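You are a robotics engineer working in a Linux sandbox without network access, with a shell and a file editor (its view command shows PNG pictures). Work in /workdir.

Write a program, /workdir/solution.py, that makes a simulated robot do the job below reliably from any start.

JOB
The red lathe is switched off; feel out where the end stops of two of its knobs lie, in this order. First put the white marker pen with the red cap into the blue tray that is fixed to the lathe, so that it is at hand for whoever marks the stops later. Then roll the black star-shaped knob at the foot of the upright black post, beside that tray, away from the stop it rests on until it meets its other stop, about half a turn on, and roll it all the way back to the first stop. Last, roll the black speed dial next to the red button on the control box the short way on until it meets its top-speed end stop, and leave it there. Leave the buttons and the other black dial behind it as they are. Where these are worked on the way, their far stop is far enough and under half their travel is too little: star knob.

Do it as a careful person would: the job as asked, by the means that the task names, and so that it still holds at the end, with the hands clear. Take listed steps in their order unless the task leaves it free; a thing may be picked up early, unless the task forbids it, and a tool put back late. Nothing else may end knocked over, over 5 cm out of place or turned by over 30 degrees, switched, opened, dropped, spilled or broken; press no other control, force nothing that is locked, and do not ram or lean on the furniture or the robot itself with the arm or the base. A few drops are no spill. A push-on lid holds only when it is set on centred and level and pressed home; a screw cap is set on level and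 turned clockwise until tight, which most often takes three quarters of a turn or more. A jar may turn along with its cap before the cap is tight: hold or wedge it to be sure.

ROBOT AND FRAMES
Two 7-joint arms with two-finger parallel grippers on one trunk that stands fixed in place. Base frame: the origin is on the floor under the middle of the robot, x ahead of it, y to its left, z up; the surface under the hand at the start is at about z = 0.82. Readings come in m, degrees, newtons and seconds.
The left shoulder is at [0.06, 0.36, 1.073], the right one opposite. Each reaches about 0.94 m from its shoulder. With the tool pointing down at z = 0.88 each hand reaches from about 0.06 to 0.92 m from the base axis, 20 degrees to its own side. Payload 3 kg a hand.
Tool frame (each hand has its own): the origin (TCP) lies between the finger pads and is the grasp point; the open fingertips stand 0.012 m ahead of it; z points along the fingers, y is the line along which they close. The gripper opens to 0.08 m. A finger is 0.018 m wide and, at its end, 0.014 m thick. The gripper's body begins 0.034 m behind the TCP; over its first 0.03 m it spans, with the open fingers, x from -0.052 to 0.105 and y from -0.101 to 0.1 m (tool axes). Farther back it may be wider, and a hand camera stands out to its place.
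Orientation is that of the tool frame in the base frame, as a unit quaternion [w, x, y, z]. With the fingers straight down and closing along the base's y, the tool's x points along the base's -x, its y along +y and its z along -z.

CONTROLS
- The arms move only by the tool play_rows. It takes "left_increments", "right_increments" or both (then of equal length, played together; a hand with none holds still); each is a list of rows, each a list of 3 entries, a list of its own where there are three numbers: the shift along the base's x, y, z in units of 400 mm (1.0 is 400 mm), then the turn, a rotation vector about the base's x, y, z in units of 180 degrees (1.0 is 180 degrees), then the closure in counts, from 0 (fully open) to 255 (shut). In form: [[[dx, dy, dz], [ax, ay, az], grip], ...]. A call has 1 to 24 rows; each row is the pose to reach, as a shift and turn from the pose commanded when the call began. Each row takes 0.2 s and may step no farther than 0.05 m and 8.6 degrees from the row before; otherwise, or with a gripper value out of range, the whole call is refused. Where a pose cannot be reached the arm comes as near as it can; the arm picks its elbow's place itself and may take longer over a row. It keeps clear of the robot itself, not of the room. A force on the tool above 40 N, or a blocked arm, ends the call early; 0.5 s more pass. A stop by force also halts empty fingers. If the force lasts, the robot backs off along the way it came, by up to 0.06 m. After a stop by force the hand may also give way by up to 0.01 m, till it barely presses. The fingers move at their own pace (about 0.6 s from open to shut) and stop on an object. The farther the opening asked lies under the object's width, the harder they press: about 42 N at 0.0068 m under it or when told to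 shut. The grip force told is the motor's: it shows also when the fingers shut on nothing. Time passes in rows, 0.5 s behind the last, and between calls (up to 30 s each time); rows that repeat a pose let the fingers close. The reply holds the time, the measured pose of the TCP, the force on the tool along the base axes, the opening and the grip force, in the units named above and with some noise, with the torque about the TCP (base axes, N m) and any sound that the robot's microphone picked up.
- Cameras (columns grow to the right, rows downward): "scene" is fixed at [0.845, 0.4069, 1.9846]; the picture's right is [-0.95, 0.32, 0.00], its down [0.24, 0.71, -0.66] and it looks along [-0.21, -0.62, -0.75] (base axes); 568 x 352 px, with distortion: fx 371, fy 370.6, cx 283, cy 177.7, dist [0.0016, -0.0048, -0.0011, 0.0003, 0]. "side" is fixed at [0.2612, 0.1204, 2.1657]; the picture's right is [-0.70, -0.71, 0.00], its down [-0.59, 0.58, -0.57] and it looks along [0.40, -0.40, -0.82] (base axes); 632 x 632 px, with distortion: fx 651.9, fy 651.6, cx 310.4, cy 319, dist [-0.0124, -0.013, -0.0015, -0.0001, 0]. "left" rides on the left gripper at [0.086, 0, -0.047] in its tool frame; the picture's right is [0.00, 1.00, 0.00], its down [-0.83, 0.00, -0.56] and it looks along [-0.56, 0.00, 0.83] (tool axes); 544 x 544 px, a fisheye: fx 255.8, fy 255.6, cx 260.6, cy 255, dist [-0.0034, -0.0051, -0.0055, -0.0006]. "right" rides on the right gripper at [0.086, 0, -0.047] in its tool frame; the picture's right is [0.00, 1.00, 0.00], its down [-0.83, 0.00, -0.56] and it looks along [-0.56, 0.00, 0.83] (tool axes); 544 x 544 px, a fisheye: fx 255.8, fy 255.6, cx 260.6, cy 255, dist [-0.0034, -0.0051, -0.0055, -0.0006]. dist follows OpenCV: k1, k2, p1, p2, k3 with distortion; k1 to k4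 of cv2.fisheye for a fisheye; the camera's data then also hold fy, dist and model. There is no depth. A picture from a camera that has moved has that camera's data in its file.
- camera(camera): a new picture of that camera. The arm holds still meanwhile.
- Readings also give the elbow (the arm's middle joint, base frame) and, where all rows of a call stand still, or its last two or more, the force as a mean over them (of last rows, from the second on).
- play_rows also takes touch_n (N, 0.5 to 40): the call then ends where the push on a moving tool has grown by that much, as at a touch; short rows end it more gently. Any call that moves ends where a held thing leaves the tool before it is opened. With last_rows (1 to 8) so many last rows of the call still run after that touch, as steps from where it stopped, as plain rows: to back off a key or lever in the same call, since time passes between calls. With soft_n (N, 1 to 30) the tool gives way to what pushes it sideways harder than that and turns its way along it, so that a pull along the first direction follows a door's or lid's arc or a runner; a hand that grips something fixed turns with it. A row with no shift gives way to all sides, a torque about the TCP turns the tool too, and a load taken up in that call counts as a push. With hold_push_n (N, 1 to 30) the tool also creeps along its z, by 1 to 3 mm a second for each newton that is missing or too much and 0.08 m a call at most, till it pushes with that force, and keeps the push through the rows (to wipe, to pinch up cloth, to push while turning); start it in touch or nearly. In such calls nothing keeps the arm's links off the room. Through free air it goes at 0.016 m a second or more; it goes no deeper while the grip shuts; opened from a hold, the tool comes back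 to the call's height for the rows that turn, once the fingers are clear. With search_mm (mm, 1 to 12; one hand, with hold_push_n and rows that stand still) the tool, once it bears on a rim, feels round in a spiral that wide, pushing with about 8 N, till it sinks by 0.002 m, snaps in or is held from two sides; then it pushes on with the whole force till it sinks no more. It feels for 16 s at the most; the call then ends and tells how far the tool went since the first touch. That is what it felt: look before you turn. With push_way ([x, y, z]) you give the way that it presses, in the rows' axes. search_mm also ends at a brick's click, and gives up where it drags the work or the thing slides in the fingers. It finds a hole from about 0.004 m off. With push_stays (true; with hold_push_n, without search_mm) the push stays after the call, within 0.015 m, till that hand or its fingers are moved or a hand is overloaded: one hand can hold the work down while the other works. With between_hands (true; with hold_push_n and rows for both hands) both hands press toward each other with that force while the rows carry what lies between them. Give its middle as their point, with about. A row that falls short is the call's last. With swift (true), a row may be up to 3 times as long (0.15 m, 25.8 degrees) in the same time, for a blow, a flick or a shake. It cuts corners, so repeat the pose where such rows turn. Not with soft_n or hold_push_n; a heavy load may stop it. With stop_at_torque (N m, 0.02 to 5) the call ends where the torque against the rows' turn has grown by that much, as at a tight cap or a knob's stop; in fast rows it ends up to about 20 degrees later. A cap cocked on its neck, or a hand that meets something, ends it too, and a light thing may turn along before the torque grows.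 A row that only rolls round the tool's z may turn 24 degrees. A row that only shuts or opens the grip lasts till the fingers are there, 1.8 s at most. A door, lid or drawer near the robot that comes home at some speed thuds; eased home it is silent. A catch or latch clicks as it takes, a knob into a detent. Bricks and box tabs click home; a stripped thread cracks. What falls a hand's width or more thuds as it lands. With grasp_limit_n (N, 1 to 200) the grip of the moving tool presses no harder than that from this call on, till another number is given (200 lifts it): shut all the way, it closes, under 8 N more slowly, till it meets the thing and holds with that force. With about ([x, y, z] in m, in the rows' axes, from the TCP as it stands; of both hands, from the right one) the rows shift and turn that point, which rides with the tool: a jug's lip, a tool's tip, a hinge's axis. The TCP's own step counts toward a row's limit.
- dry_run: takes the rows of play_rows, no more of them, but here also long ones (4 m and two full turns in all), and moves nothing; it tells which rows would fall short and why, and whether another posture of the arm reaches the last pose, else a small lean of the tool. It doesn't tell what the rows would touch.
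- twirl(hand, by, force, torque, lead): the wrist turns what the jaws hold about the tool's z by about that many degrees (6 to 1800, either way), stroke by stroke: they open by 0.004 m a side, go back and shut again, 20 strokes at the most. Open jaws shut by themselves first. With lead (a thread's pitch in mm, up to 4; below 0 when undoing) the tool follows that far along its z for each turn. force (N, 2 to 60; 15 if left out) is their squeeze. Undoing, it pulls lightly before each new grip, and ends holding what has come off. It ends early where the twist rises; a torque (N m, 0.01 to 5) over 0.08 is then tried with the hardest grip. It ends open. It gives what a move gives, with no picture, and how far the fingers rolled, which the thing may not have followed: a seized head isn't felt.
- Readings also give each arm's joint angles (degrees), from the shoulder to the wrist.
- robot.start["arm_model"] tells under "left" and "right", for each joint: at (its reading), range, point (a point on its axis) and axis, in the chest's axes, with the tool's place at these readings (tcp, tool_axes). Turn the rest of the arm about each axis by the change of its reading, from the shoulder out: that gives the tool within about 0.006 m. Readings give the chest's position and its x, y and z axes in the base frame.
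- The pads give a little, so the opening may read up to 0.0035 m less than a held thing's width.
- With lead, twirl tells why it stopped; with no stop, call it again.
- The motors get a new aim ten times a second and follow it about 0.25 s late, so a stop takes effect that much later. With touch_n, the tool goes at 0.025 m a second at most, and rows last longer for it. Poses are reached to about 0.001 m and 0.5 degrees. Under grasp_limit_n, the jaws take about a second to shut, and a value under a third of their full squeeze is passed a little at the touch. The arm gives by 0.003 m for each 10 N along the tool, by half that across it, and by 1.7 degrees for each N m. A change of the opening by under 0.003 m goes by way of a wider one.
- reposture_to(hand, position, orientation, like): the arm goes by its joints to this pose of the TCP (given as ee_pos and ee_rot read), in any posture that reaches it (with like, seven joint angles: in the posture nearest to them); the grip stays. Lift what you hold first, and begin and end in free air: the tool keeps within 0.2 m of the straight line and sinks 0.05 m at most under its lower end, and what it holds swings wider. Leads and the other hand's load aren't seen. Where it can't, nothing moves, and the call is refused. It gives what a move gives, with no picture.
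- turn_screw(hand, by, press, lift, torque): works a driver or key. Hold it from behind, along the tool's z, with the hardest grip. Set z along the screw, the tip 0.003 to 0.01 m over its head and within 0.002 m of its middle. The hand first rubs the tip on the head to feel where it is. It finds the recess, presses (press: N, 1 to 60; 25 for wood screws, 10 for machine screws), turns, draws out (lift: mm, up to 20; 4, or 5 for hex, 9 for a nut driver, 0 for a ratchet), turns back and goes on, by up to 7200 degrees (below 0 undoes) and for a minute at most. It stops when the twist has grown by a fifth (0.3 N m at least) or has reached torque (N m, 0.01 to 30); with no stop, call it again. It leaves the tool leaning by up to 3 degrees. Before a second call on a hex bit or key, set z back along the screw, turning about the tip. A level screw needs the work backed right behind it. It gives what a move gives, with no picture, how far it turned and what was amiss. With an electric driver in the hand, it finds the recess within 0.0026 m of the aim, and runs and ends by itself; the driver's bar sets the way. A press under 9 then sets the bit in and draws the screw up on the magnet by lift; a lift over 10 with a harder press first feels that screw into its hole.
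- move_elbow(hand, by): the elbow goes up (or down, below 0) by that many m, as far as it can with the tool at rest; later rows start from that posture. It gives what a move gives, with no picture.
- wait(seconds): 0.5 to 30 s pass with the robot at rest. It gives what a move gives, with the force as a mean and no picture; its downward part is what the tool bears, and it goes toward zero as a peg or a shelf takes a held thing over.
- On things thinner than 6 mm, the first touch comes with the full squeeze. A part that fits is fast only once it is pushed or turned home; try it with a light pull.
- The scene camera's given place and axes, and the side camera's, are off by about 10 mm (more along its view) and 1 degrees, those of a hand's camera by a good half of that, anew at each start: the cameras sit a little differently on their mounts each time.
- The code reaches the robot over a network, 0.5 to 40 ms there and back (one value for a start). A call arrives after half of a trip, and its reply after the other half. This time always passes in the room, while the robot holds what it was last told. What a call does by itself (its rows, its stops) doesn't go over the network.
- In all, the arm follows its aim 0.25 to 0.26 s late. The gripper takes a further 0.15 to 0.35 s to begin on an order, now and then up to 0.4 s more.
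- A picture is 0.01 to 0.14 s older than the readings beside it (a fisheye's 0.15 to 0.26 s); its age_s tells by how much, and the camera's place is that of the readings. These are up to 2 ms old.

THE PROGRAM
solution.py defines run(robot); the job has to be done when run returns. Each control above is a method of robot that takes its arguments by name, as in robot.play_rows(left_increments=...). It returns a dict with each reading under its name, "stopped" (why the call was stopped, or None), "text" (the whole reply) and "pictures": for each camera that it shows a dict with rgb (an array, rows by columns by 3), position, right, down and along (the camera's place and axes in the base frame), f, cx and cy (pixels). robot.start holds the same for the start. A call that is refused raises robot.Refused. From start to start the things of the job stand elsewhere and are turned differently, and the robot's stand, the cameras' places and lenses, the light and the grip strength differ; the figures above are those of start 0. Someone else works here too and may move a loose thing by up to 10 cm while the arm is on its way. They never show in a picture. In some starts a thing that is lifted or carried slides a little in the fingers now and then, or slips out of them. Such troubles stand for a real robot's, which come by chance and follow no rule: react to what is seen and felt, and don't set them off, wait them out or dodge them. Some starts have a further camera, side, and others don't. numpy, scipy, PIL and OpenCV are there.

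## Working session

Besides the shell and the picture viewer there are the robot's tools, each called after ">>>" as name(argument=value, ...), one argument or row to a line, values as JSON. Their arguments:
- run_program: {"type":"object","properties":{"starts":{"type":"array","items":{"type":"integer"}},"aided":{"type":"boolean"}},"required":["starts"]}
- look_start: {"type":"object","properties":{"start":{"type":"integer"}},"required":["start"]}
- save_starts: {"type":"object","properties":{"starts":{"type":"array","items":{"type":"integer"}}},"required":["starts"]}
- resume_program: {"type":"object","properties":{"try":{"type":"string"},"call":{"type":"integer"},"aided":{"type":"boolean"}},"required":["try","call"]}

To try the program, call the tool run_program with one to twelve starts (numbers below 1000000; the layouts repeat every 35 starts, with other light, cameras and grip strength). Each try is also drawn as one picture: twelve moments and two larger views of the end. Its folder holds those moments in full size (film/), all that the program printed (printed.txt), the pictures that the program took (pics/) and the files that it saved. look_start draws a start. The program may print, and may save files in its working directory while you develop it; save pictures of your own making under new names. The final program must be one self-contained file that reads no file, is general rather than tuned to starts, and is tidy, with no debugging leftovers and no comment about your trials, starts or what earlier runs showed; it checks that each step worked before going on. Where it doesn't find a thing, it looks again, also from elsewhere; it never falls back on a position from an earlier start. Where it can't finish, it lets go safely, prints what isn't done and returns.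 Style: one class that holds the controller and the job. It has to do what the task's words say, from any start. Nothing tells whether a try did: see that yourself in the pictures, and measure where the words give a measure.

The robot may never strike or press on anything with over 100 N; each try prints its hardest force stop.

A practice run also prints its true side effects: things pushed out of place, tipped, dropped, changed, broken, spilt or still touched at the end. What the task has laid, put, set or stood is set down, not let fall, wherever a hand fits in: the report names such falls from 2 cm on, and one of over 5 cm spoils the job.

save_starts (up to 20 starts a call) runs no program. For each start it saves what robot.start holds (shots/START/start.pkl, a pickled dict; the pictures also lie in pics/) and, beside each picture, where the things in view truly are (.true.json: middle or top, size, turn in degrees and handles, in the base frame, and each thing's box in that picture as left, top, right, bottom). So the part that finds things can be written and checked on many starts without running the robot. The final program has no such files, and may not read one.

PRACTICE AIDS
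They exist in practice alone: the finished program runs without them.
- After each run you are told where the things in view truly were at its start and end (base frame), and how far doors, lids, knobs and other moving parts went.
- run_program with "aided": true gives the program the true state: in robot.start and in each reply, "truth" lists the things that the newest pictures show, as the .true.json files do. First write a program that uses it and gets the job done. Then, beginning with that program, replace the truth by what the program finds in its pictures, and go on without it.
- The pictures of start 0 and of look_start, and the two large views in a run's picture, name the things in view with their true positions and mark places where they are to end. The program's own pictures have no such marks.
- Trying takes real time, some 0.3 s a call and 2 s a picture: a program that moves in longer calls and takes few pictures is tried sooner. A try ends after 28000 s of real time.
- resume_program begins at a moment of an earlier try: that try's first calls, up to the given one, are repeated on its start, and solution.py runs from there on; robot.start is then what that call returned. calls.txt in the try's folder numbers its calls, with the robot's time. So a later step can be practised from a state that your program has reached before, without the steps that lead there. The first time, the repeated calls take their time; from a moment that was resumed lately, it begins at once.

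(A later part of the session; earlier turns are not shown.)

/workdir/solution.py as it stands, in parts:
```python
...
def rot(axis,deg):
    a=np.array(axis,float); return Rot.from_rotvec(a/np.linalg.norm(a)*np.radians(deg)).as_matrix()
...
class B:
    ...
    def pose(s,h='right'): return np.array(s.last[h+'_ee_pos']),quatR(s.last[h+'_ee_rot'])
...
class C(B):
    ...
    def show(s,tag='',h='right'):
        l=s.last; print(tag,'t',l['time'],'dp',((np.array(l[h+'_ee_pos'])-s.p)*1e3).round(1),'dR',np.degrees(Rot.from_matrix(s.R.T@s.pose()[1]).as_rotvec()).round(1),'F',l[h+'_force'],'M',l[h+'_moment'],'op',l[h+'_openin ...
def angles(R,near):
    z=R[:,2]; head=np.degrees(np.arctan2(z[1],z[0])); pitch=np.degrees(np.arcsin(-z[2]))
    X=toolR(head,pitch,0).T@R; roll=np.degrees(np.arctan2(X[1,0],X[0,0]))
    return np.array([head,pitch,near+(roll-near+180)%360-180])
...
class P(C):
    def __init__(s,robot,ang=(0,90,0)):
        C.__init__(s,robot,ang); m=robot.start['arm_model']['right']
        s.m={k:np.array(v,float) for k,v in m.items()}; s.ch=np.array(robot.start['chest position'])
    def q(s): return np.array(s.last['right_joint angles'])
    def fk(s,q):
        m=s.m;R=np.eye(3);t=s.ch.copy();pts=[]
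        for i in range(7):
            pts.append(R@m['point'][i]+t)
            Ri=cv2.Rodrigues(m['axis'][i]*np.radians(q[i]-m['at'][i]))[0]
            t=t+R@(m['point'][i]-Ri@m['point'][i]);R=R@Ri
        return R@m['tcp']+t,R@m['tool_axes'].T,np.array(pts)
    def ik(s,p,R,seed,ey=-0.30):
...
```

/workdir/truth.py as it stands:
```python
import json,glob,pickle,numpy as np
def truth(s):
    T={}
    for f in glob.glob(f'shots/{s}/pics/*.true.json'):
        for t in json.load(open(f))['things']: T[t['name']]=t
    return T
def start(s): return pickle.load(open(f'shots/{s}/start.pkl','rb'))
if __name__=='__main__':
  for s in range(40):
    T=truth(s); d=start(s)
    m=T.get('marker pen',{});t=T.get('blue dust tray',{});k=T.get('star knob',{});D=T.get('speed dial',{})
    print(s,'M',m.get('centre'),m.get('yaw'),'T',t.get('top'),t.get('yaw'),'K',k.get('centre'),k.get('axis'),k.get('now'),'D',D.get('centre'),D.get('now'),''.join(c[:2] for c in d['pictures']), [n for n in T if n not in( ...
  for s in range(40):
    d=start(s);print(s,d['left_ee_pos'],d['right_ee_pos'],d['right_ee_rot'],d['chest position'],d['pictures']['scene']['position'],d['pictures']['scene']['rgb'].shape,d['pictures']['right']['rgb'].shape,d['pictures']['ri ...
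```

View /workdir/v/c.png

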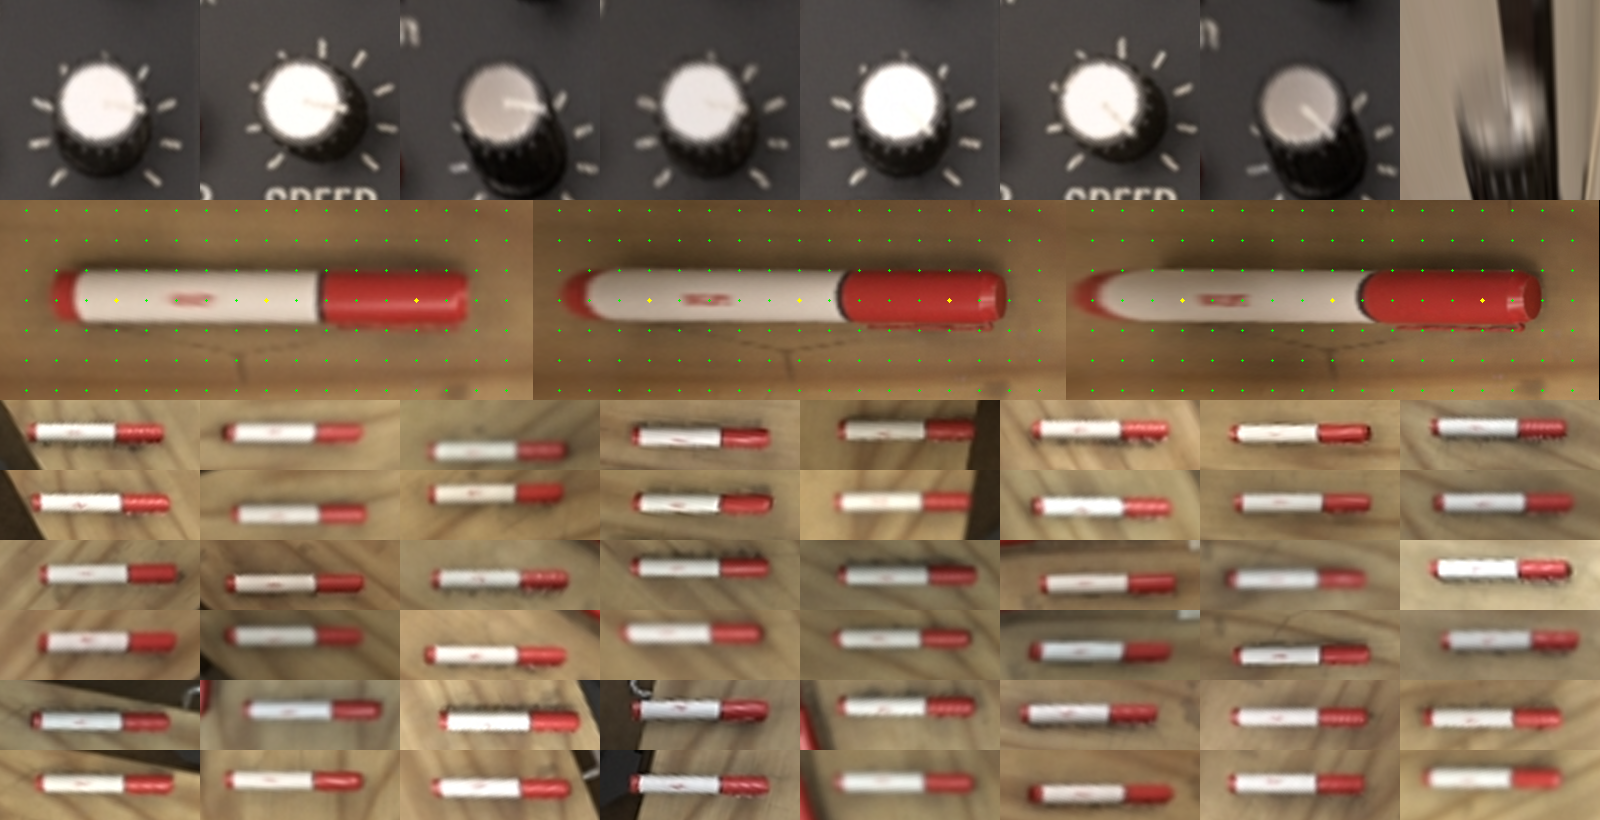

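```bash
cd /workdir; mkdir -p src; cat > src/0_head.py <<'E'
"""Puts the marker pen into the lathe's tray, then feels out the end stops of two knobs.

The right arm does the work and its hand camera finds everything. Lengths are in
metres and angles in degrees. Lathe axes: x away from the operator, y along the bed
toward the tailstock, z up.
"""
import cv2
import numpy as np
from scipy.optimize import least_squares
from scipy.spatial.transform import Rotation

X, Y, Z = np.eye(3)

BENCH_Z = 0.82
FULL_OPENING = 0.08
FINGERTIP = 0.012
FINGER_HALF_WIDTH = 0.009

# The pen, along its axis from its middle; the cap is at the positive end.
PEN_HALF = 0.0675
PEN_RADIUS = 0.009
PEN_BARREL = (-0.061, 0.018)

# The lathe's parts in its own axes, from the middle of the tray's floor.
TRAY_OVER_BENCH = 0.148
TRAY_HALF = np.array([0.056, 0.0735])
TRAY_DEPTH = 0.027
TRAY_CORNER = 0.012
TRAY_DIAGONAL = 122.0
GREEN_BUTTON = np.array([0.121, -0.266, 0.2485])
RED_BUTTON = np.array([0.121, -0.302, 0.2485])
BUTTON_RADIUS = 0.011
DIAL_TOP = np.array([0.125, -0.347, 0.2585])
DIAL_WIDTH = 0.026
DIAL_LAST_MARK = 135.0
KNOB_FACE = np.array([0.040, -0.1765, 0.030])
KNOB_HEADING = 30.0
KNOB_TRAVEL = 180.0


def unit(vector):
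    return vector / np.maximum(np.linalg.norm(vector, axis=-1, keepdims=True), 1e-12)


def spin(axis, angle):
    """The matrix of a turn about an axis."""
    return cv2.Rodrigues(np.asarray(axis, float) * np.radians(angle))[0]


def level(angle):
    """Level unit vectors with the given headings."""
    angle = np.radians(angle)
    return np.stack([np.cos(angle), np.sin(angle), np.zeros_like(angle)], -1)


def aim(heading, pitch, roll):
    """A tool orientation. Pitch 90 points down; with roll 0 the camera is under the hand."""
    return spin(Z, heading) @ spin(Y, pitch + 90) @ spin(Z, roll)


def wrap(angle, period=360.0):
    return (angle + period / 2) % period - period / 2


class LatheJob:
    """The controller of the right arm, its vision, and the job."""

    class Trouble(Exception):
        """A step can't be done or didn't work."""

E
cat > src/1_motion.py <<'E'
    def __init__(self, robot):
        self.robot = robot
        self.reading = robot.start
        self.model = {key: np.array(value, float) for key, value in robot.start["arm_model"]["right"].items()}
        self.chest = np.array(robot.start["chest position"], float)
        self.shoulder = self.chest + self.model["point"][0]
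        self.pos, self.rot = self.measured()
        self.closure = 0
        self.rng = np.random.default_rng(0)
        self.views = []
        self.matches = []
        self.mount = np.zeros(6)
        self.bench_z = BENCH_Z
        self.tray = None
        self.yaw = 0.0

    # ------------------------------------------------------------------ readings

    def measured(self):
        w, x, y, z = self.reading["right_ee_rot"]
        return np.array(self.reading["right_ee_pos"], float), Rotation.from_quat([x, y, z, w]).as_matrix()

    def joints(self):
        return np.array(self.reading["right_joint angles"], float)

    def opening(self):
        return self.reading["right_opening"]

    def load(self, samples=1):
        """The mean force and torque on the tool at rest."""
        forces, torques = [], []
        for _ in range(samples):
            self.reading = self.robot.wait(seconds=0.5)
            forces.append(self.reading.get("right_mean force", self.reading["right_force"]))
            torques.append(self.reading["right_moment"])
        return np.mean(forces, 0), np.mean(torques, 0)

    # ------------------------------------------------------------------ postures

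    def chain(self, joints):
        """The tool's position and axes and the elbow's position at these joint angles."""
        model, turn, shift, elbow = self.model, np.eye(3), self.chest, None
        for index, point in enumerate(model["point"]):
            if index == 3:
                elbow = turn @ point + shift
            step = spin(model["axis"][index], joints[index] - model["at"][index])
            shift = shift + turn @ (point - step @ point)
            turn = turn @ step
        return turn @ model["tcp"] + shift, turn @ model["tool_axes"].T, elbow

    def posture(self, pos, rot, seed):
        """Joint angles for a pose, and their strain (0 is comfortable, over 10 is no use).

        The elbow is kept on the inner side of the shoulder, where the room is free.
        """
        low, high = self.model["range"].T
        margin = np.array([15, 15, 15, 8, 15, 15, 15])

        def misfit(joints):
            tool, axes, elbow = self.chain(joints)
            inward = elbow[1] - self.shoulder[1]
            return np.concatenate([
                (tool - pos) * 1000, cv2.Rodrigues(axes @ rot.T)[0].ravel() * 300,
                [(inward - np.clip(inward, 0.07, 0.22)) * 30, max(0.0, 45 - joints[3]) * 0.2],
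                np.maximum(0, margin - np.minimum(joints - low, high - joints)) * 0.3,
                (joints - seed) * 0.001])

        fit = least_squares(misfit, np.clip(seed, low + 1, high - 1), bounds=(low, high), x_scale=50,
                            ftol=1e-3, max_nfev=60)
        return fit.x, fit.cost

    def best_posture(self, pos, rot, wrist_over=False):
        """The easiest posture for a pose, with the wrist under the tool's axis or over it."""
        found = []
        for shoulder in ([40, 25, -40], [110, 30, -90]):
            seed = np.array(shoulder + [110, 135 if wrist_over else 15, 45, 0], float)
            rest = self.chain(seed)[1].T @ rot
            seed[6] = wrap(np.degrees(np.arctan2(rest[1, 0] - rest[0, 1], rest[0, 0] + rest[1, 1])) + 45) - 45
            for other_way in (0, -np.sign(seed[6] + 45) * 360)[:1 + (abs(seed[6] + 45) > 110)]:
                joints, strain = self.posture(pos, rot, seed + np.eye(7)[6] * other_way)
                if (abs(joints[4]) > 100) != wrist_over and joints[5] < 0:
                    strain += 20
                found.append((strain + 0.002 * np.abs(joints - self.joints()).max(), joints))
        strain, joints = min(found, key=lambda entry: entry[0])
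        return joints, strain

    def is_safe_swing(self, start, end):
        """Whether turning the joints evenly keeps the elbow in and the tool near a straight line."""
        poses = [self.chain(start + (end - start) * share) for share in np.linspace(0, 1, 15)]
        tools, elbows = np.array([pose[0] for pose in poses]), np.array([pose[2] for pose in poses])
        way = unit(tools[-1] - tools[0])
        along = np.clip((tools - tools[0]) @ way, 0, np.linalg.norm(tools[-1] - tools[0]))
        stray = np.linalg.norm(tools - tools[0] - along[:, None] * way, axis=1).max()
        return (stray < 0.08 and tools[:, 2].min() > min(tools[0, 2], tools[-1, 2]) - 0.025
                and elbows[:, 1].min() > min(elbows[0, 1], self.shoulder[1]) - 0.015)

    # ------------------------------------------------------------------ motion

    def travel(self, pos, rot, wrist_over=False):
        """Goes through free air by the joints, so that the posture is the planned one."""
        joints, strain = self.best_posture(pos, rot, wrist_over)
        if strain > 10:
            raise self.Trouble(f"the place {np.round(pos, 3)} is out of reach")
        self.swing(np.array(pos, float), rot, joints)

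    def swing(self, pos, rot, joints, splits=3):
        start = self.joints()
        if not self.is_safe_swing(start, joints):
            if splits == 0:
                raise self.Trouble("there is no safe way for the arm")
            halfway = (start + joints) / 2
            via_pos, via_rot = (self.pos + pos) / 2, self.chain(halfway)[1]
            self.swing(via_pos, via_rot, self.posture(via_pos, via_rot, halfway)[0], splits - 1)
            self.swing(pos, rot, joints, splits - 1)
            return
        x, y, z, w = Rotation.from_matrix(rot).as_quat().tolist()
        self.reading = self.robot.reposture_to(hand="right", position=pos.tolist(), orientation=[w, x, y, z],
                                               like=joints.tolist())
        self.pos, self.rot = pos, rot
        if self.reading["stopped"]:
            self.pos, self.rot = self.measured()
            raise self.Trouble(self.reading["stopped"])

    def line(self, pos=None, rot=None, step=0.02, turn=5.0, hold=0, **options):
        """Moves the tool in a straight line; returns whether it went all the way."""
        start_pos, start_rot = self.pos, self.rot
        shift = np.zeros(3) if pos is None else pos - start_pos
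        twist = np.zeros(3) if rot is None else Rotation.from_matrix(rot @ start_rot.T).as_rotvec()
        count = int(np.ceil(max(np.linalg.norm(shift) / step, np.degrees(np.linalg.norm(twist)) / turn, 0.5)))
        shares = np.minimum(np.arange(1, count + hold + 1) / count, 1.0)
        done = 0.0
        for first in range(0, len(shares), 24):
            part = shares[first:first + 24]
            rows = [[(shift * share / 0.4).tolist(), (twist * share / np.pi).tolist(), self.closure]
                    for share in part - done]
            self.reading = self.robot.play_rows(right_increments=rows, **options)
            if self.reading["stopped"]:
                self.pos, self.rot = self.measured()
                return False
            done = part[-1]
            self.pos, self.rot = start_pos + shift * done, cv2.Rodrigues(twist * done)[0] @ start_rot
        return True

    def open_to(self, width):
        self.closure = int(round(255 * (1 - width / FULL_OPENING)))
        self.line(hold=3)

    def grip(self, force):
        """Shuts the fingers and returns the width that they hold."""
        self.closure = 255
        self.line(hold=4, grasp_limit_n=force)
        return self.opening()

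    def park_left_arm(self):
        shoulder = self.chest + self.robot.start["arm_model"]["left"]["point"][0]
        shift = shoulder + [0.26, -0.06, 0.36] - self.reading["left_ee_pos"]
        count = int(np.clip(np.ceil(np.linalg.norm(shift) / 0.035), 1, 24))
        rows = [[(shift * row / count / 0.4).tolist(), [0, 0, 0], 0] for row in range(1, count + 1)]
        self.reading = self.robot.play_rows(left_increments=rows)

    def on_lathe(self, place):
        return self.tray + spin(Z, self.yaw) @ place

E
cat > src/dev_aided.py <<'E'
    def look(self, tag=''):
        self.reading = self.robot.wait(seconds=0.5)
        r = self.robot.camera(camera="right")
        import pickle; pickle.dump({k:v for k,v in r.items() if k!='text'},open(f'snap_{tag}_right.pkl','wb'))
        for t in r.get('truth',[]): self.T[t['name']]=t
        self.show(tag)
    def show(s,tag=''):
        l=s.reading;h='right'; print(tag,'t',l['time'],'dp',((np.array(l[h+'_ee_pos'])-s.pos)*1e3).round(1),'F',l[h+'_force'],'M',l[h+'_moment'],'op',l[h+'_opening'],l[h+'_gripper_force'],'q',np.round(l[h+'_joint angles']).astype(int).tolist(),'ey',l['right_elbow'][1],l['stopped'] or '')
    def now(s,name): return [t['now'] for t in s.reading.get('truth',[]) if t['name']==name]
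    def run(s):
        s.T={t['name']:t for t in s.robot.start['truth']}
        s.tray=np.array(s.T['blue dust tray']['top'])
        s.park_left_arm()
        for i,(p,a) in enumerate([([0.60,-0.20,1.25],(0,85,0)),([0.62,-0.12,1.16],(10,80,75)),([0.64,-0.20,1.16],(0,70,-70)),([0.70,-0.25,1.28],(0,25,-140))]):
            s.travel(p,aim(*a)); s.look(f's{i}')
        s.travel(s.on_lathe(DIAL_TOP+[-0.10,0.02,0.06]),aim(-5,30,-150)); s.look('s4')
        s.travel(s.on_lathe(np.array([-0.04,-0.02,0.17])),aim(15,50,-150)); s.look('s5')
        s.travel(s.on_lathe(np.array([-0.03,0.03,0.14])),aim(20,65,-80)); s.look('s6')
        s.travel([0.50,-0.16,1.12],aim(0,90,0)); s.look('s7')
        for attempt in range(3):
            for k in range(3):
                t=s.T['marker pen'];c=np.array(t['centre']);best=[]
                for flip in (0,180):
                    for lean in (0,10,20):
                        R=aim(t['yaw']+flip,90+lean,0)
                        q,st=s.best_posture(c+[0,0,0.005],R); best.append((st+lean*0.1,lean,flip,R))
                st,lean,flip,R=min(best,key=lambda b:b[0]); print('grasp',st,lean,flip)
                s.travel(c+[0,0,0.10]-R[:,0]*0.04*np.array([1,1,0]),R); s.look(f'h{attempt}{k}')
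                if np.linalg.norm(c-s.T['marker pen']['centre'])<0.005: break
                print('MOVED',c,s.T['marker pen'])
            s.open_to(0.04)
            s.line(c+[0,0,0.04]); s.look(f'n{attempt}')
            z=0.82+0.002+0.012*np.cos(np.radians(lean))+0.009*np.sin(np.radians(lean))
            s.line(np.array([c[0],c[1],z]),step=0.01,touch_n=6); s.show('down')
            s.grip(30); s.show('grip')
            s.line(s.pos+[0,0,0.06]); s.look(f'g{attempt}'); print(s.T['marker pen'],s.pos)
            off=s.rot.T@(c-[c[0],c[1],z])
            Rt=spin(level(TRAY_DIAGONAL),-12)@aim(TRAY_DIAGONAL+180,90+lean,0)
            try:
                if s.opening()<0.01: raise s.Trouble('lost')
                s.travel([0.6,-0.15,1.04],Rt); s.show('via')
                s.travel(s.tray+[0,0,0.07],Rt); s.look(f'c{attempt}'); print(s.T['marker pen'],s.pos)
                if s.opening()<0.01: raise s.Trouble('lost')
                s.line(s.tray+[0,0,0.035]-Rt@off); ok=s.line(s.tray+[0,0,0.007]-Rt@off,step=0.004,touch_n=3); s.show('set'); print(s.pos)
                s.open_to(0.03); s.line(s.pos+[0,0,0.09]); s.look('r'); print(s.T['marker pen'])
                break
            except s.Trouble as e:
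                print('TROUBLE',e,s.reading['text'][-500:]); s.open_to(0.08); s.travel([0.50,-0.16,1.12],aim(0,90,0)); s.look(f'l{attempt}');print(s.T['marker pen'])
        s.open_to(0.055)
        A=level(30.);K=s.on_lathe(KNOB_FACE)+0.003*A
        s.travel(K-0.16*A+[0,0.05,0.15],aim(20,55,-60)); s.look('r2')
        s.travel(K-0.14*A+[0,0,0.12],aim(30,5,-250),True); s.show('flip')
        s.travel(K-0.10*A,aim(30,0,-270),True); s.show('k')
        s.line(K-0.07*A); s.look('k0')
        s.line(rot=aim(30,0,-335),turn=8); s.look('k1')
        s.line(rot=aim(30,0,-200),turn=8); s.look('k2')
        s.line(rot=aim(30,0,-156),turn=8)
        s.line(K,step=0.01,touch_n=6); s.grip(200); s.show('kgrip')
        R0=s.rot; 
        def ang(): 
            M=R0.T@s.measured()[1]; return wrap(np.degrees(np.arctan2(M[1,0],M[0,0]))+90)-90
        def turn(to,rate,tq):
            ok=s.line(rot=R0@spin(Z,to),turn=rate,stop_at_torque=tq); a=ang(); st=s.reading['stopped']; m0=np.dot(s.reading['right_moment'],A); f,m=s.load(2)
            print('turn',to,round(a,1),s.now('star knob'),'tq',round(m0,2),round(m@A,2),'F',f.round(1),s.opening(),s.reading['right_gripper_force'],(st or '')[:70]); return ok
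        turn(-10,2,1.3);turn(-60,6,1.3);turn(-165,8,0.6);turn(-195,1,0.35)
        turn(-90,8,0.6);turn(-12,6,1.2)
        for a in np.arange(-3,10,1.5):
            if not turn(a,0.75,1.0) or abs(np.dot(s.reading['right_moment'],A))>1.1: break
        s.pos,s.rot=s.measured(); s.open_to(0.055); s.line(K-0.07*A); s.line(rot=aim(30,0,-270),turn=8); s.look('k3')
        s.line(K-0.10*A)
        s.travel(K-0.14*A+[0,0,0.12],aim(30,5,-250),True); s.show('up')
        s.travel(K-0.16*A+[0,0.0,0.25],aim(0,42,-60)); s.show('unflip')
        D=s.on_lathe(DIAL_TOP)
        s.travel(D+[-0.10,0.0,0.045],aim(-10,30,-150)); s.look('d0')
        s.travel(D+[-0.05,0.0,0.06],aim(-10,40,-150)); s.look('d1')
        s.travel(D+[-0.12,0.0,0.12],aim(0,42,-150)); s.travel(D+[-0.12,0.0,0.12],aim(0,42,0))
        s.travel(D+[-0.03,0.0,0.04],aim(10,42,0)); s.open_to(0.033)
        s.line(D+[0,0,0.025]);s.line(D+[0,0,0.0005],step=0.005,touch_n=5); s.show('dial')
        for k in range(3):
            s.grip(25); f,m=s.load(); s.show('dgrip')
            ok=s.line(rot=aim(-10,42,0),turn=1.5,stop_at_torque=0.12); st=s.reading['stopped']; s.show('dturn'); f,m=s.load(2)
            print('dial',s.now('speed dial'),np.degrees(np.arctan2(s.rot[1,2],s.rot[0,2])).round(1),f.round(1),m.round(2))
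            s.open_to(0.033)
            if k<2: s.line(D+[0,0,0.0005],aim(10,42,0),turn=3)
        s.line(D+[0,0,0.03]); s.line(D+[-0.12,0,0.12]); s.open_to(0.08); s.travel(s.pos,aim(0,42,-150))
        s.travel(D+[-0.10,0.0,0.045],aim(-10,30,-150)); s.look('d2')
        s.travel(D+[-0.05,0.0,0.06],aim(-10,40,-150)); s.look('d3')
        s.travel([0.6,-0.25,1.3],aim(0,45,-120))

def run(robot):
    LatheJob(robot).run()
E
cat src/0_head.py src/1_motion.py src/dev_aided.py > solution.py
cat > fake.py <<'E'
"""kinematic stand-in for the robot, to check postures and paths offline"""
import numpy as np, json, sys, importlib.util
from truth import *
from scipy.spatial.transform import Rotation
class Fake:
    class Refused(Exception): pass
    def __init__(s,n,mod):
        s.start=start(n); s.start['truth']=list(truth(n).values()); s.r=dict(s.start); s.j=mod.LatheJob(s); s.q=s.j.joints(); s.log=[]; s.t=0
        s.p,s.R=s.j.pos,s.j.rot
    def out(s):
        x,y,z,w=Rotation.from_matrix(s.R).as_quat()
        s.r=dict(s.r); s.r.update({'right_ee_pos':s.p.tolist(),'right_ee_rot':[w,x,y,z],'right_joint angles':s.q.tolist(),'right_elbow':s.j.chain(s.q)[2].round(3).tolist(),'right_opening':0.016}); return s.r
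    def reposture_to(s,hand,position,orientation,like):
        q=np.array(like)
        for t in np.linspace(0,1,15): s.log.append(s.q+(q-s.q)*t)
        s.q=q; s.p=np.array(position); w,x,y,z=orientation; s.R=Rotation.from_quat([x,y,z,w]).as_matrix(); s.t+=1; return s.out()
    def play_rows(s,right_increments=None,**k):
        if right_increments:
            p,R=s.p,s.R
            for r in right_increments[2::3]+right_increments[-1:]:
                s.p=p+np.array(r[0])*.4; s.R=Rotation.from_rotvec(np.array(r[1])*np.pi).as_matrix()@R
                s.q,c=s.j.posture(s.p,s.R,s.q)
                if c>10: print('ROW STRAIN',c,s.p,s.q.round())
        return s.out()
    def wait(s,seconds): return s.out()
    def camera(s,camera): return {'truth':[],'pictures':{'right':s.start['pictures']['right']}}
if __name__=='__main__':
    import solution,os,time
    for n in map(int,sys.argv[1:]):
        f=Fake(n,solution); os.chdir('/tmp'); t=time.time(); solution.run(f); os.chdir('/workdir')
        print('min elbow',min(f.j.chain(q)[2][1] for q in f.log),'repostures',f.t,'cpu',time.time()-t)
E
python3 fake.py 0 12 1 | grep -v '^turn\|^{' | sed 's/ t 0.0.* q / q /' | tr '\n' ';' | cut -c1-7000
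```

```text
s0 q [-65, -11, 75, 96, 10, 82, 9] ey -0.29 ;s1 q [90, 7, -69, 105, 5, 63, 85] ey -0.294 ;s2 q [-57, -11, 70, 115, 7, 49, -59] ey -0.29 ;s3 q [-53, -14, 60, 124, -3, -1, -124] ey -0.29 ;Traceback (most recent call last):
  File "/workdir/fake.py", line 30, in <module>
    f=Fake(n,solution); os.chdir('/tmp'); t=time.time(); solution.run(f); os.chdir('/workdir')
                                                         ~~~~~~~~~~~~^^^
  File "/workdir/solution.py", line 324, in run
    LatheJob(robot).run()
    ~~~~~~~~~~~~~~~~~~~^^
  File "/workdir/solution.py", line 249, in run
    s.travel(s.on_lathe(DIAL_TOP+[-0.10,0.02,0.06]),aim(-5,30,-150)); s.look('s4')
    ~~~~~~~~^^^^^^^^^^^^^^^^^^^^^^^^^^^^^^^^^^^^^^^^^^^^^^^^^^^^^^^^
  File "/workdir/solution.py", line 174, in travel
    self.swing(np.array(pos, float), rot, joints)
    ~~~~~~~~~~^^^^^^^^^^^^^^^^^^^^^^^^^^^^^^^^^^^
  File "/workdir/solution.py", line 183, in swing
    self.swing(via_pos, via_rot, self.posture(via_pos, via_rot, halfway)[0], splits - 1)
    ~~~~~~~~~~^^^^^^^^^^^^^^^^^^^^^^^^^^^^^^^^^^^^^^^^^^^^^^^^^^^^^^^^^^^^^^^^^^^^^^^^^^
  File "/workdir/solution.py", line 184, in swing
    self.swing(pos, rot, joints, splits - 1)
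    ~~~~~~~~~~^^^^^^^^^^^^^^^^^^^^^^^^^^^^^^
  File "/workdir/solution.py", line 184, in swing
    self.swing(pos, rot, joints, splits - 1)
    ~~~~~~~~~~^^^^^^^^^^^^^^^^^^^^^^^^^^^^^^
  File "/workdir/solution.py", line 180, in swing
    raise self.Trouble("there is no safe way for the arm")
solution.LatheJob.Trouble: there is no safe way for the arm
```

```bash
cd /workdir; python3 - <<'E'
import re
s=open('src/1_motion.py').read()
s=s.replace("""[(inward - np.clip(inward, 0.07, 0.22)) * 30, max(0.0, 45 - joints[3]) * 0.2],""","""[(inward - np.clip(inward, 0.07, 0.22)) * 30, max(0.0, 10 - joints[1]) * 0.2,
                 max(0.0, 45 - joints[3]) * 0.2],""")
open('src/1_motion.py','w').write(s)
s=open('src/dev_aided.py').read()
s=s.replace("([0.60,-0.20,1.25],(0,85,0))","([0.68,-0.20,1.28],(0,85,0))")
open('src/dev_aided.py','w').write(s)
E
cat src/0_head.py src/1_motion.py src/dev_aided.py > solution.py
python3 fake.py 0 12 1 2>&1| grep -v '^turn\|^{' | sed 's/ t 0.0.* q / q /' | tr '\n' ';' | cut -c1-7000
```

```text
s0 q [48, 19, -44, 69, 13, 92, 8] ey -0.279 ;s1 q [102, 21, -88, 104, 22, 66, 74] ey -0.229 ;s2 q [111, 23, -102, 115, 24, 52, -70] ey -0.231 ;s3 q [116, 19, -106, 121, 38, 1, -158] ey -0.251 ;s4 q [47, 21, -53, 95, 33, 14, -168] ey -0.29 ;s5 q [56, 22, -37, 99, 15, 24, -151] ey -0.237 ;s6 q [55, 36, -39, 78, 25, 49, -87] ey -0.197 ;s7 q [126, 38, -115, 124, 35, 78, -3] ey -0.181 ;grasp 1.7361800754920227 0 180;h00 q [128, 59, -120, 173, 56, 62, 43] ey -0.121 ;n0 q [129, 52, -103, 173, 72, 54, 45] ey -0.125 ;down q [121, 44, -92, 172, 79, 45, 41] ey -0.132 ;grip q [121, 44, -92, 172, 79, 45, 41] ey -0.132 ;g0 q [132, 57, -110, 174, 67, 60, 47] ey -0.122 ;via q [99, 10, -79, 124, 18, 44, 67] ey -0.279 ;c0 q [35, 46, -22, 60, 19, 65, 73] ey -0.223 ;set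 q [36, 48, -21, 66, 20, 58, 72] ey -0.218 ;[ 0.7971184  -0.05055088  0.97989074];r q [34, 46, -22, 56, 19, 69, 73] ey -0.227 ;r2 q [92, 11, -86, 117, 34, 31, -95] ey -0.29 ;flip q [71, 14, -74, 125, 137, 51, -26] ey -0.29 ;k q [31, 26, -31, 121, 149, 64, -61] ey -0.294 ;k0 q [26, 28, -25, 115, 150, 60, -61] ey -0.297 ;k1 q [26, 28, -25, 115, 150, 60, -126] ey -0.297 ;k2 q [26, 28, -25, 115, 150, 60, 9] ey -0.297 ;kgrip q [18, 36, -14, 99, 150, 52, 53] ey -0.3 ;k3 q [26, 28, -25, 115, 150, 60, -61] ey -0.297 ;up q [71, 14, -74, 125, 137, 51, -26] ey -0.29 ;unflip q [110, 21, -109, 118, 35, 24, -79] ey -0.253 ;d0 q [46, 22, -54, 96, 26, 11, -159] ey -0.29 ;d1 q [34, 34, -52, 72, 31, 36, -157] ey -0.29 ;dial q [30, 67, -91, 53, 101, 65, -39] ey -0.287 ;dgrip q [30, 67, -91, 53, 101, 65, -39] ey -0.287 ;dturn q [34, 71, -95, 54, 88, 58, -15] ey -0.265 ;dial [235.0] -10.0 [-0.2 -0.2 -0.5] [-0.01 -0.05 -0.04];dgrip q [30, 63, -83, 53, 93, 61, -39] ey -0.29 ;dturn q [34, 66, -87, 55, 80, 55, -15] ey -0.268 ;dial [235.0] -10.0 [-0.2 -0.2 -0.5] [-0.01 -0.05 -0.04];dgrip q [30, 62, -82, 53, 92, 61, -39] ey -0.291 ;dturn q [34, 66, -86, 55, 79, 54, -15] ey -0.268 ;dial [235.0] -10.0 [-0.2 -0.2 -0.5] [-0.01 -0.05 -0.04];d2 q [46, 22, -54, 96, 26, 11, -159] ey -0.29 ;d3 q [34, 34, -52, 72, 31, 36, -157] ey -0.29 ;min elbow -0.3724895780531622 repostures 27 cpu 6.675806522369385;s0 q [48, 19, -44, 69, 13, 92, 8] ey -0.279 ;s1 q [102, 21, -88, 104, 22, 66, 74] ey -0.229 ;s2 q [111, 23, -102, 115, 24, 52, -70] ey -0.231 ;s3 q [116, 19, -106, 121, 38, 1, -158] ey -0.25 ;s4 q [43, 27, -62, 89, 61, 24, -192] ey -0.29 ;s5 q [74, 28, -66, 104, 49, 29, -181] ey -0.209 ;s6 q [68, 40, -65, 88, 48, 53, -106] ey -0.177 ;s7 q [126, 38, -115, 124, 35, 78, -3] ey -0.181 ;grasp 0.08784003526077344 0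 180;h00 q [123, 48, -112, 162, 55, 57, 11] ey -0.138 ;n0 q [124, 44, -100, 166, 68, 48, 11] ey -0.14 ;down q [115, 40, -88, 165, 74, 42, 7] ey -0.14 ;grip q [115, 40, -88, 165, 74, 42, 7] ey -0.14 ;g0 q [129, 48, -106, 166, 63, 53, 13] ey -0.139 ;via q [103, 23, -87, 123, 35, 49, 55] ey -0.218 ;c0 q [43, 43, -41, 73, 34, 63, 58] ey -0.223 ;set q [45, 46, -42, 77, 39, 58, 54] ey -0.209 ;[ 0.7971184  -0.15055088  0.97989074];r q [45, 43, -46, 70, 36, 68, 57] ey -0.221 ;r2 q [86, 14, -91, 117, 45, 38, -111] ey -0.29 ;flip q [61, 20, -77, 125, 129, 63, -19] ey -0.29 ;k q [41, 37, -54, 122, 147, 78, -47] ey -0.263 ;k0 q [40, 39, -52, 116, 149, 75, -46] ey -0.257 ;k1 q [40, 39, -52, 116, 149, 75, -111] ey -0.257 ;k2 q [31, 34, -42, 116, 145, 71, 19] ey -0.29 ;kgrip q [30, 42, -40, 102, 149, 65, 67] ey -0.274 ;k3 q [40, 39, -52, 116, 149, 75, -46] ey -0.258 ;up q [61, 20, -77, 125, 129, 63, -19] ey -0.29 ;unflip q [104, 18, -112, 117, 44, 26, -94] ey -0.277 ;d0 q [42, 28, -61, 90, 58, 20, -188] ey -0.29 ;d1 q [32, 49, -75, 65, 66, 49, -176] ey -0.292 ;dial q [16, 74, -103, 45, 118, 73, -41] ey -0.356 ;dgrip q [16, 73, -102, 45, 117, 73, -41] ey -0.356 ;dturn q [22, 73, -99, 49, 99, 62, -21] ey -0.322 ;dial [235.0] -10.0 [-1.3 -0.3  0.4] [-0.02  0.02 -0.01];dgrip q [16, 73, -100, 45, 115, 72, -41] ey -0.356 ;dturn q [22, 73, -99, 49, 99, 63, -21] ey -0.322 ;dial [235.0] -10.0 [-1.3 -0.3  0.4] [-0.02  0.02 -0.01];dgrip q [16, 73, -100, 45, 116, 72, -41] ey -0.356 ;dturn q [22, 73, -99, 49, 99, 63, -21] ey -0.322 ;dial [235.0] -10.0 [-1.3 -0.3  0.4] [-0.02  0.02 -0.01];d2 q [42, 28, -61, 90, 58, 20, -188] ey -0.29 ;d3 q [32, 49, -75, 65, 66, 49, -176] ey -0.292 ;min elbow -0.35987760981042866 repostures 26 cpu 9.61134123802185;s0 q [48, 19, -44, 69, 13, 92, 8] ey -0.279 ;s1 q [102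, 21, -88, 104, 22, 66, 74] ey -0.229 ;s2 q [110, 23, -102, 115, 24, 52, -70] ey -0.231 ;s3 q [116, 19, -106, 121, 38, 1, -158] ey -0.251 ;s4 q [54, 22, -57, 95, 28, 14, -159] ey -0.271 ;s5 q [72, 35, -55, 92, 35, 30, -158] ey -0.173 ;s6 q [53, 40, -35, 70, 23, 52, -81] ey -0.185 ;s7 q [126, 38, -115, 124, 35, 78, -3] ey -0.181 ;grasp 0.11094501748971668 0 0;h00 q [145, 62, -103, 155, 66, 70, 21] ey -0.14 ;n0 q [148, 61, -92, 158, 77, 64, 23] ey -0.146 ;down q [143, 53, -83, 157, 80, 54, 22] ey -0.14 ;grip q [143, 53, -83, 157, 80, 54, 22] ey -0.14 ;g0 q [149, 73, -96, 158, 78, 76, 22] ey -0.137 ;via q [103, 23, -87, 123, 35, 49, 55] ey -0.218 ;c0 q [35, 54, -19, 47, 18, 70, 78] ey -0.211 ;set q [37, 54, -20, 55, 20, 62, 76] ey -0.203 ;[ 7.97118404e-01 -5.50882051e-04  9.79890738e-01];r q [26, 53, -1, 40, 2, 74, 83] ey -0.228 ;r2 q [87, 10, -76, 116, 27, 29, -86] ey -0.289 ;flip q [71, 13, -67, 123, 142, 45, -31] ey -0.29 ;k q [20, 24, -14, 119, 152, 58, -68] ey -0.311 ;k0 q [16, 27, -9, 112, 153, 54, -69] ey -0.313 ;k1 q [16, 27, -9, 112, 153, 54, -134] ey -0.313 ;k2 q [16, 27, -9, 112, 153, 54, 1] ey -0.313 ;kgrip q [10, 37, 0, 95, 152, 46, 44] ey -0.314 ;k3 q [16, 27, -9, 112, 153, 54, -69] ey -0.313 ;up q [71, 13, -67, 123, 142, 45, -31] ey -0.29 ;unflip q [111, 21, -106, 117, 29, 23, -69] ey -0.245 ;d0 q [50, 21, -55, 97, 14, 11, -145] ey -0.281 ;d1 q [37, 33, -50, 72, 24, 35, -149] ey -0.279 ;dial q [31, 54, -66, 55, 73, 52, -35] ey -0.281 ;dgrip q [31, 54, -66, 55, 73, 52, -35] ey -0.281 ;dturn q [35, 57, -70, 55, 58, 47, -7] ey -0.261 ;dial [235.0] -10.0 [ 0.3 -0.5  0.1] [0.   0.01 0.01];dgrip q [30, 52, -61, 55, 69, 50, -34] ey -0.285 ;dturn q [35, 55, -66, 56, 53, 45, -6] ey -0.265 ;dial [235.0] -10.0 [ 0.3 -0.5  0.1] [0.   0.01 0.01];dgrip q [29, 51, -58, 55,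 65, 49, -34] ey -0.288 ;dturn q [34, 53, -63, 56, 49, 44, -5] ey -0.268 ;dial [235.0] -10.0 [ 0.3 -0.5  0.1] [0.   0.01 0.01];d2 q [50, 21, -55, 97, 14, 11, -145] ey -0.281 ;d3 q [37, 33, -50, 72, 24, 35, -149] ey -0.279 ;min elbow -0.3652443821149034 repostures 27 cpu 8.739181518554688;
```

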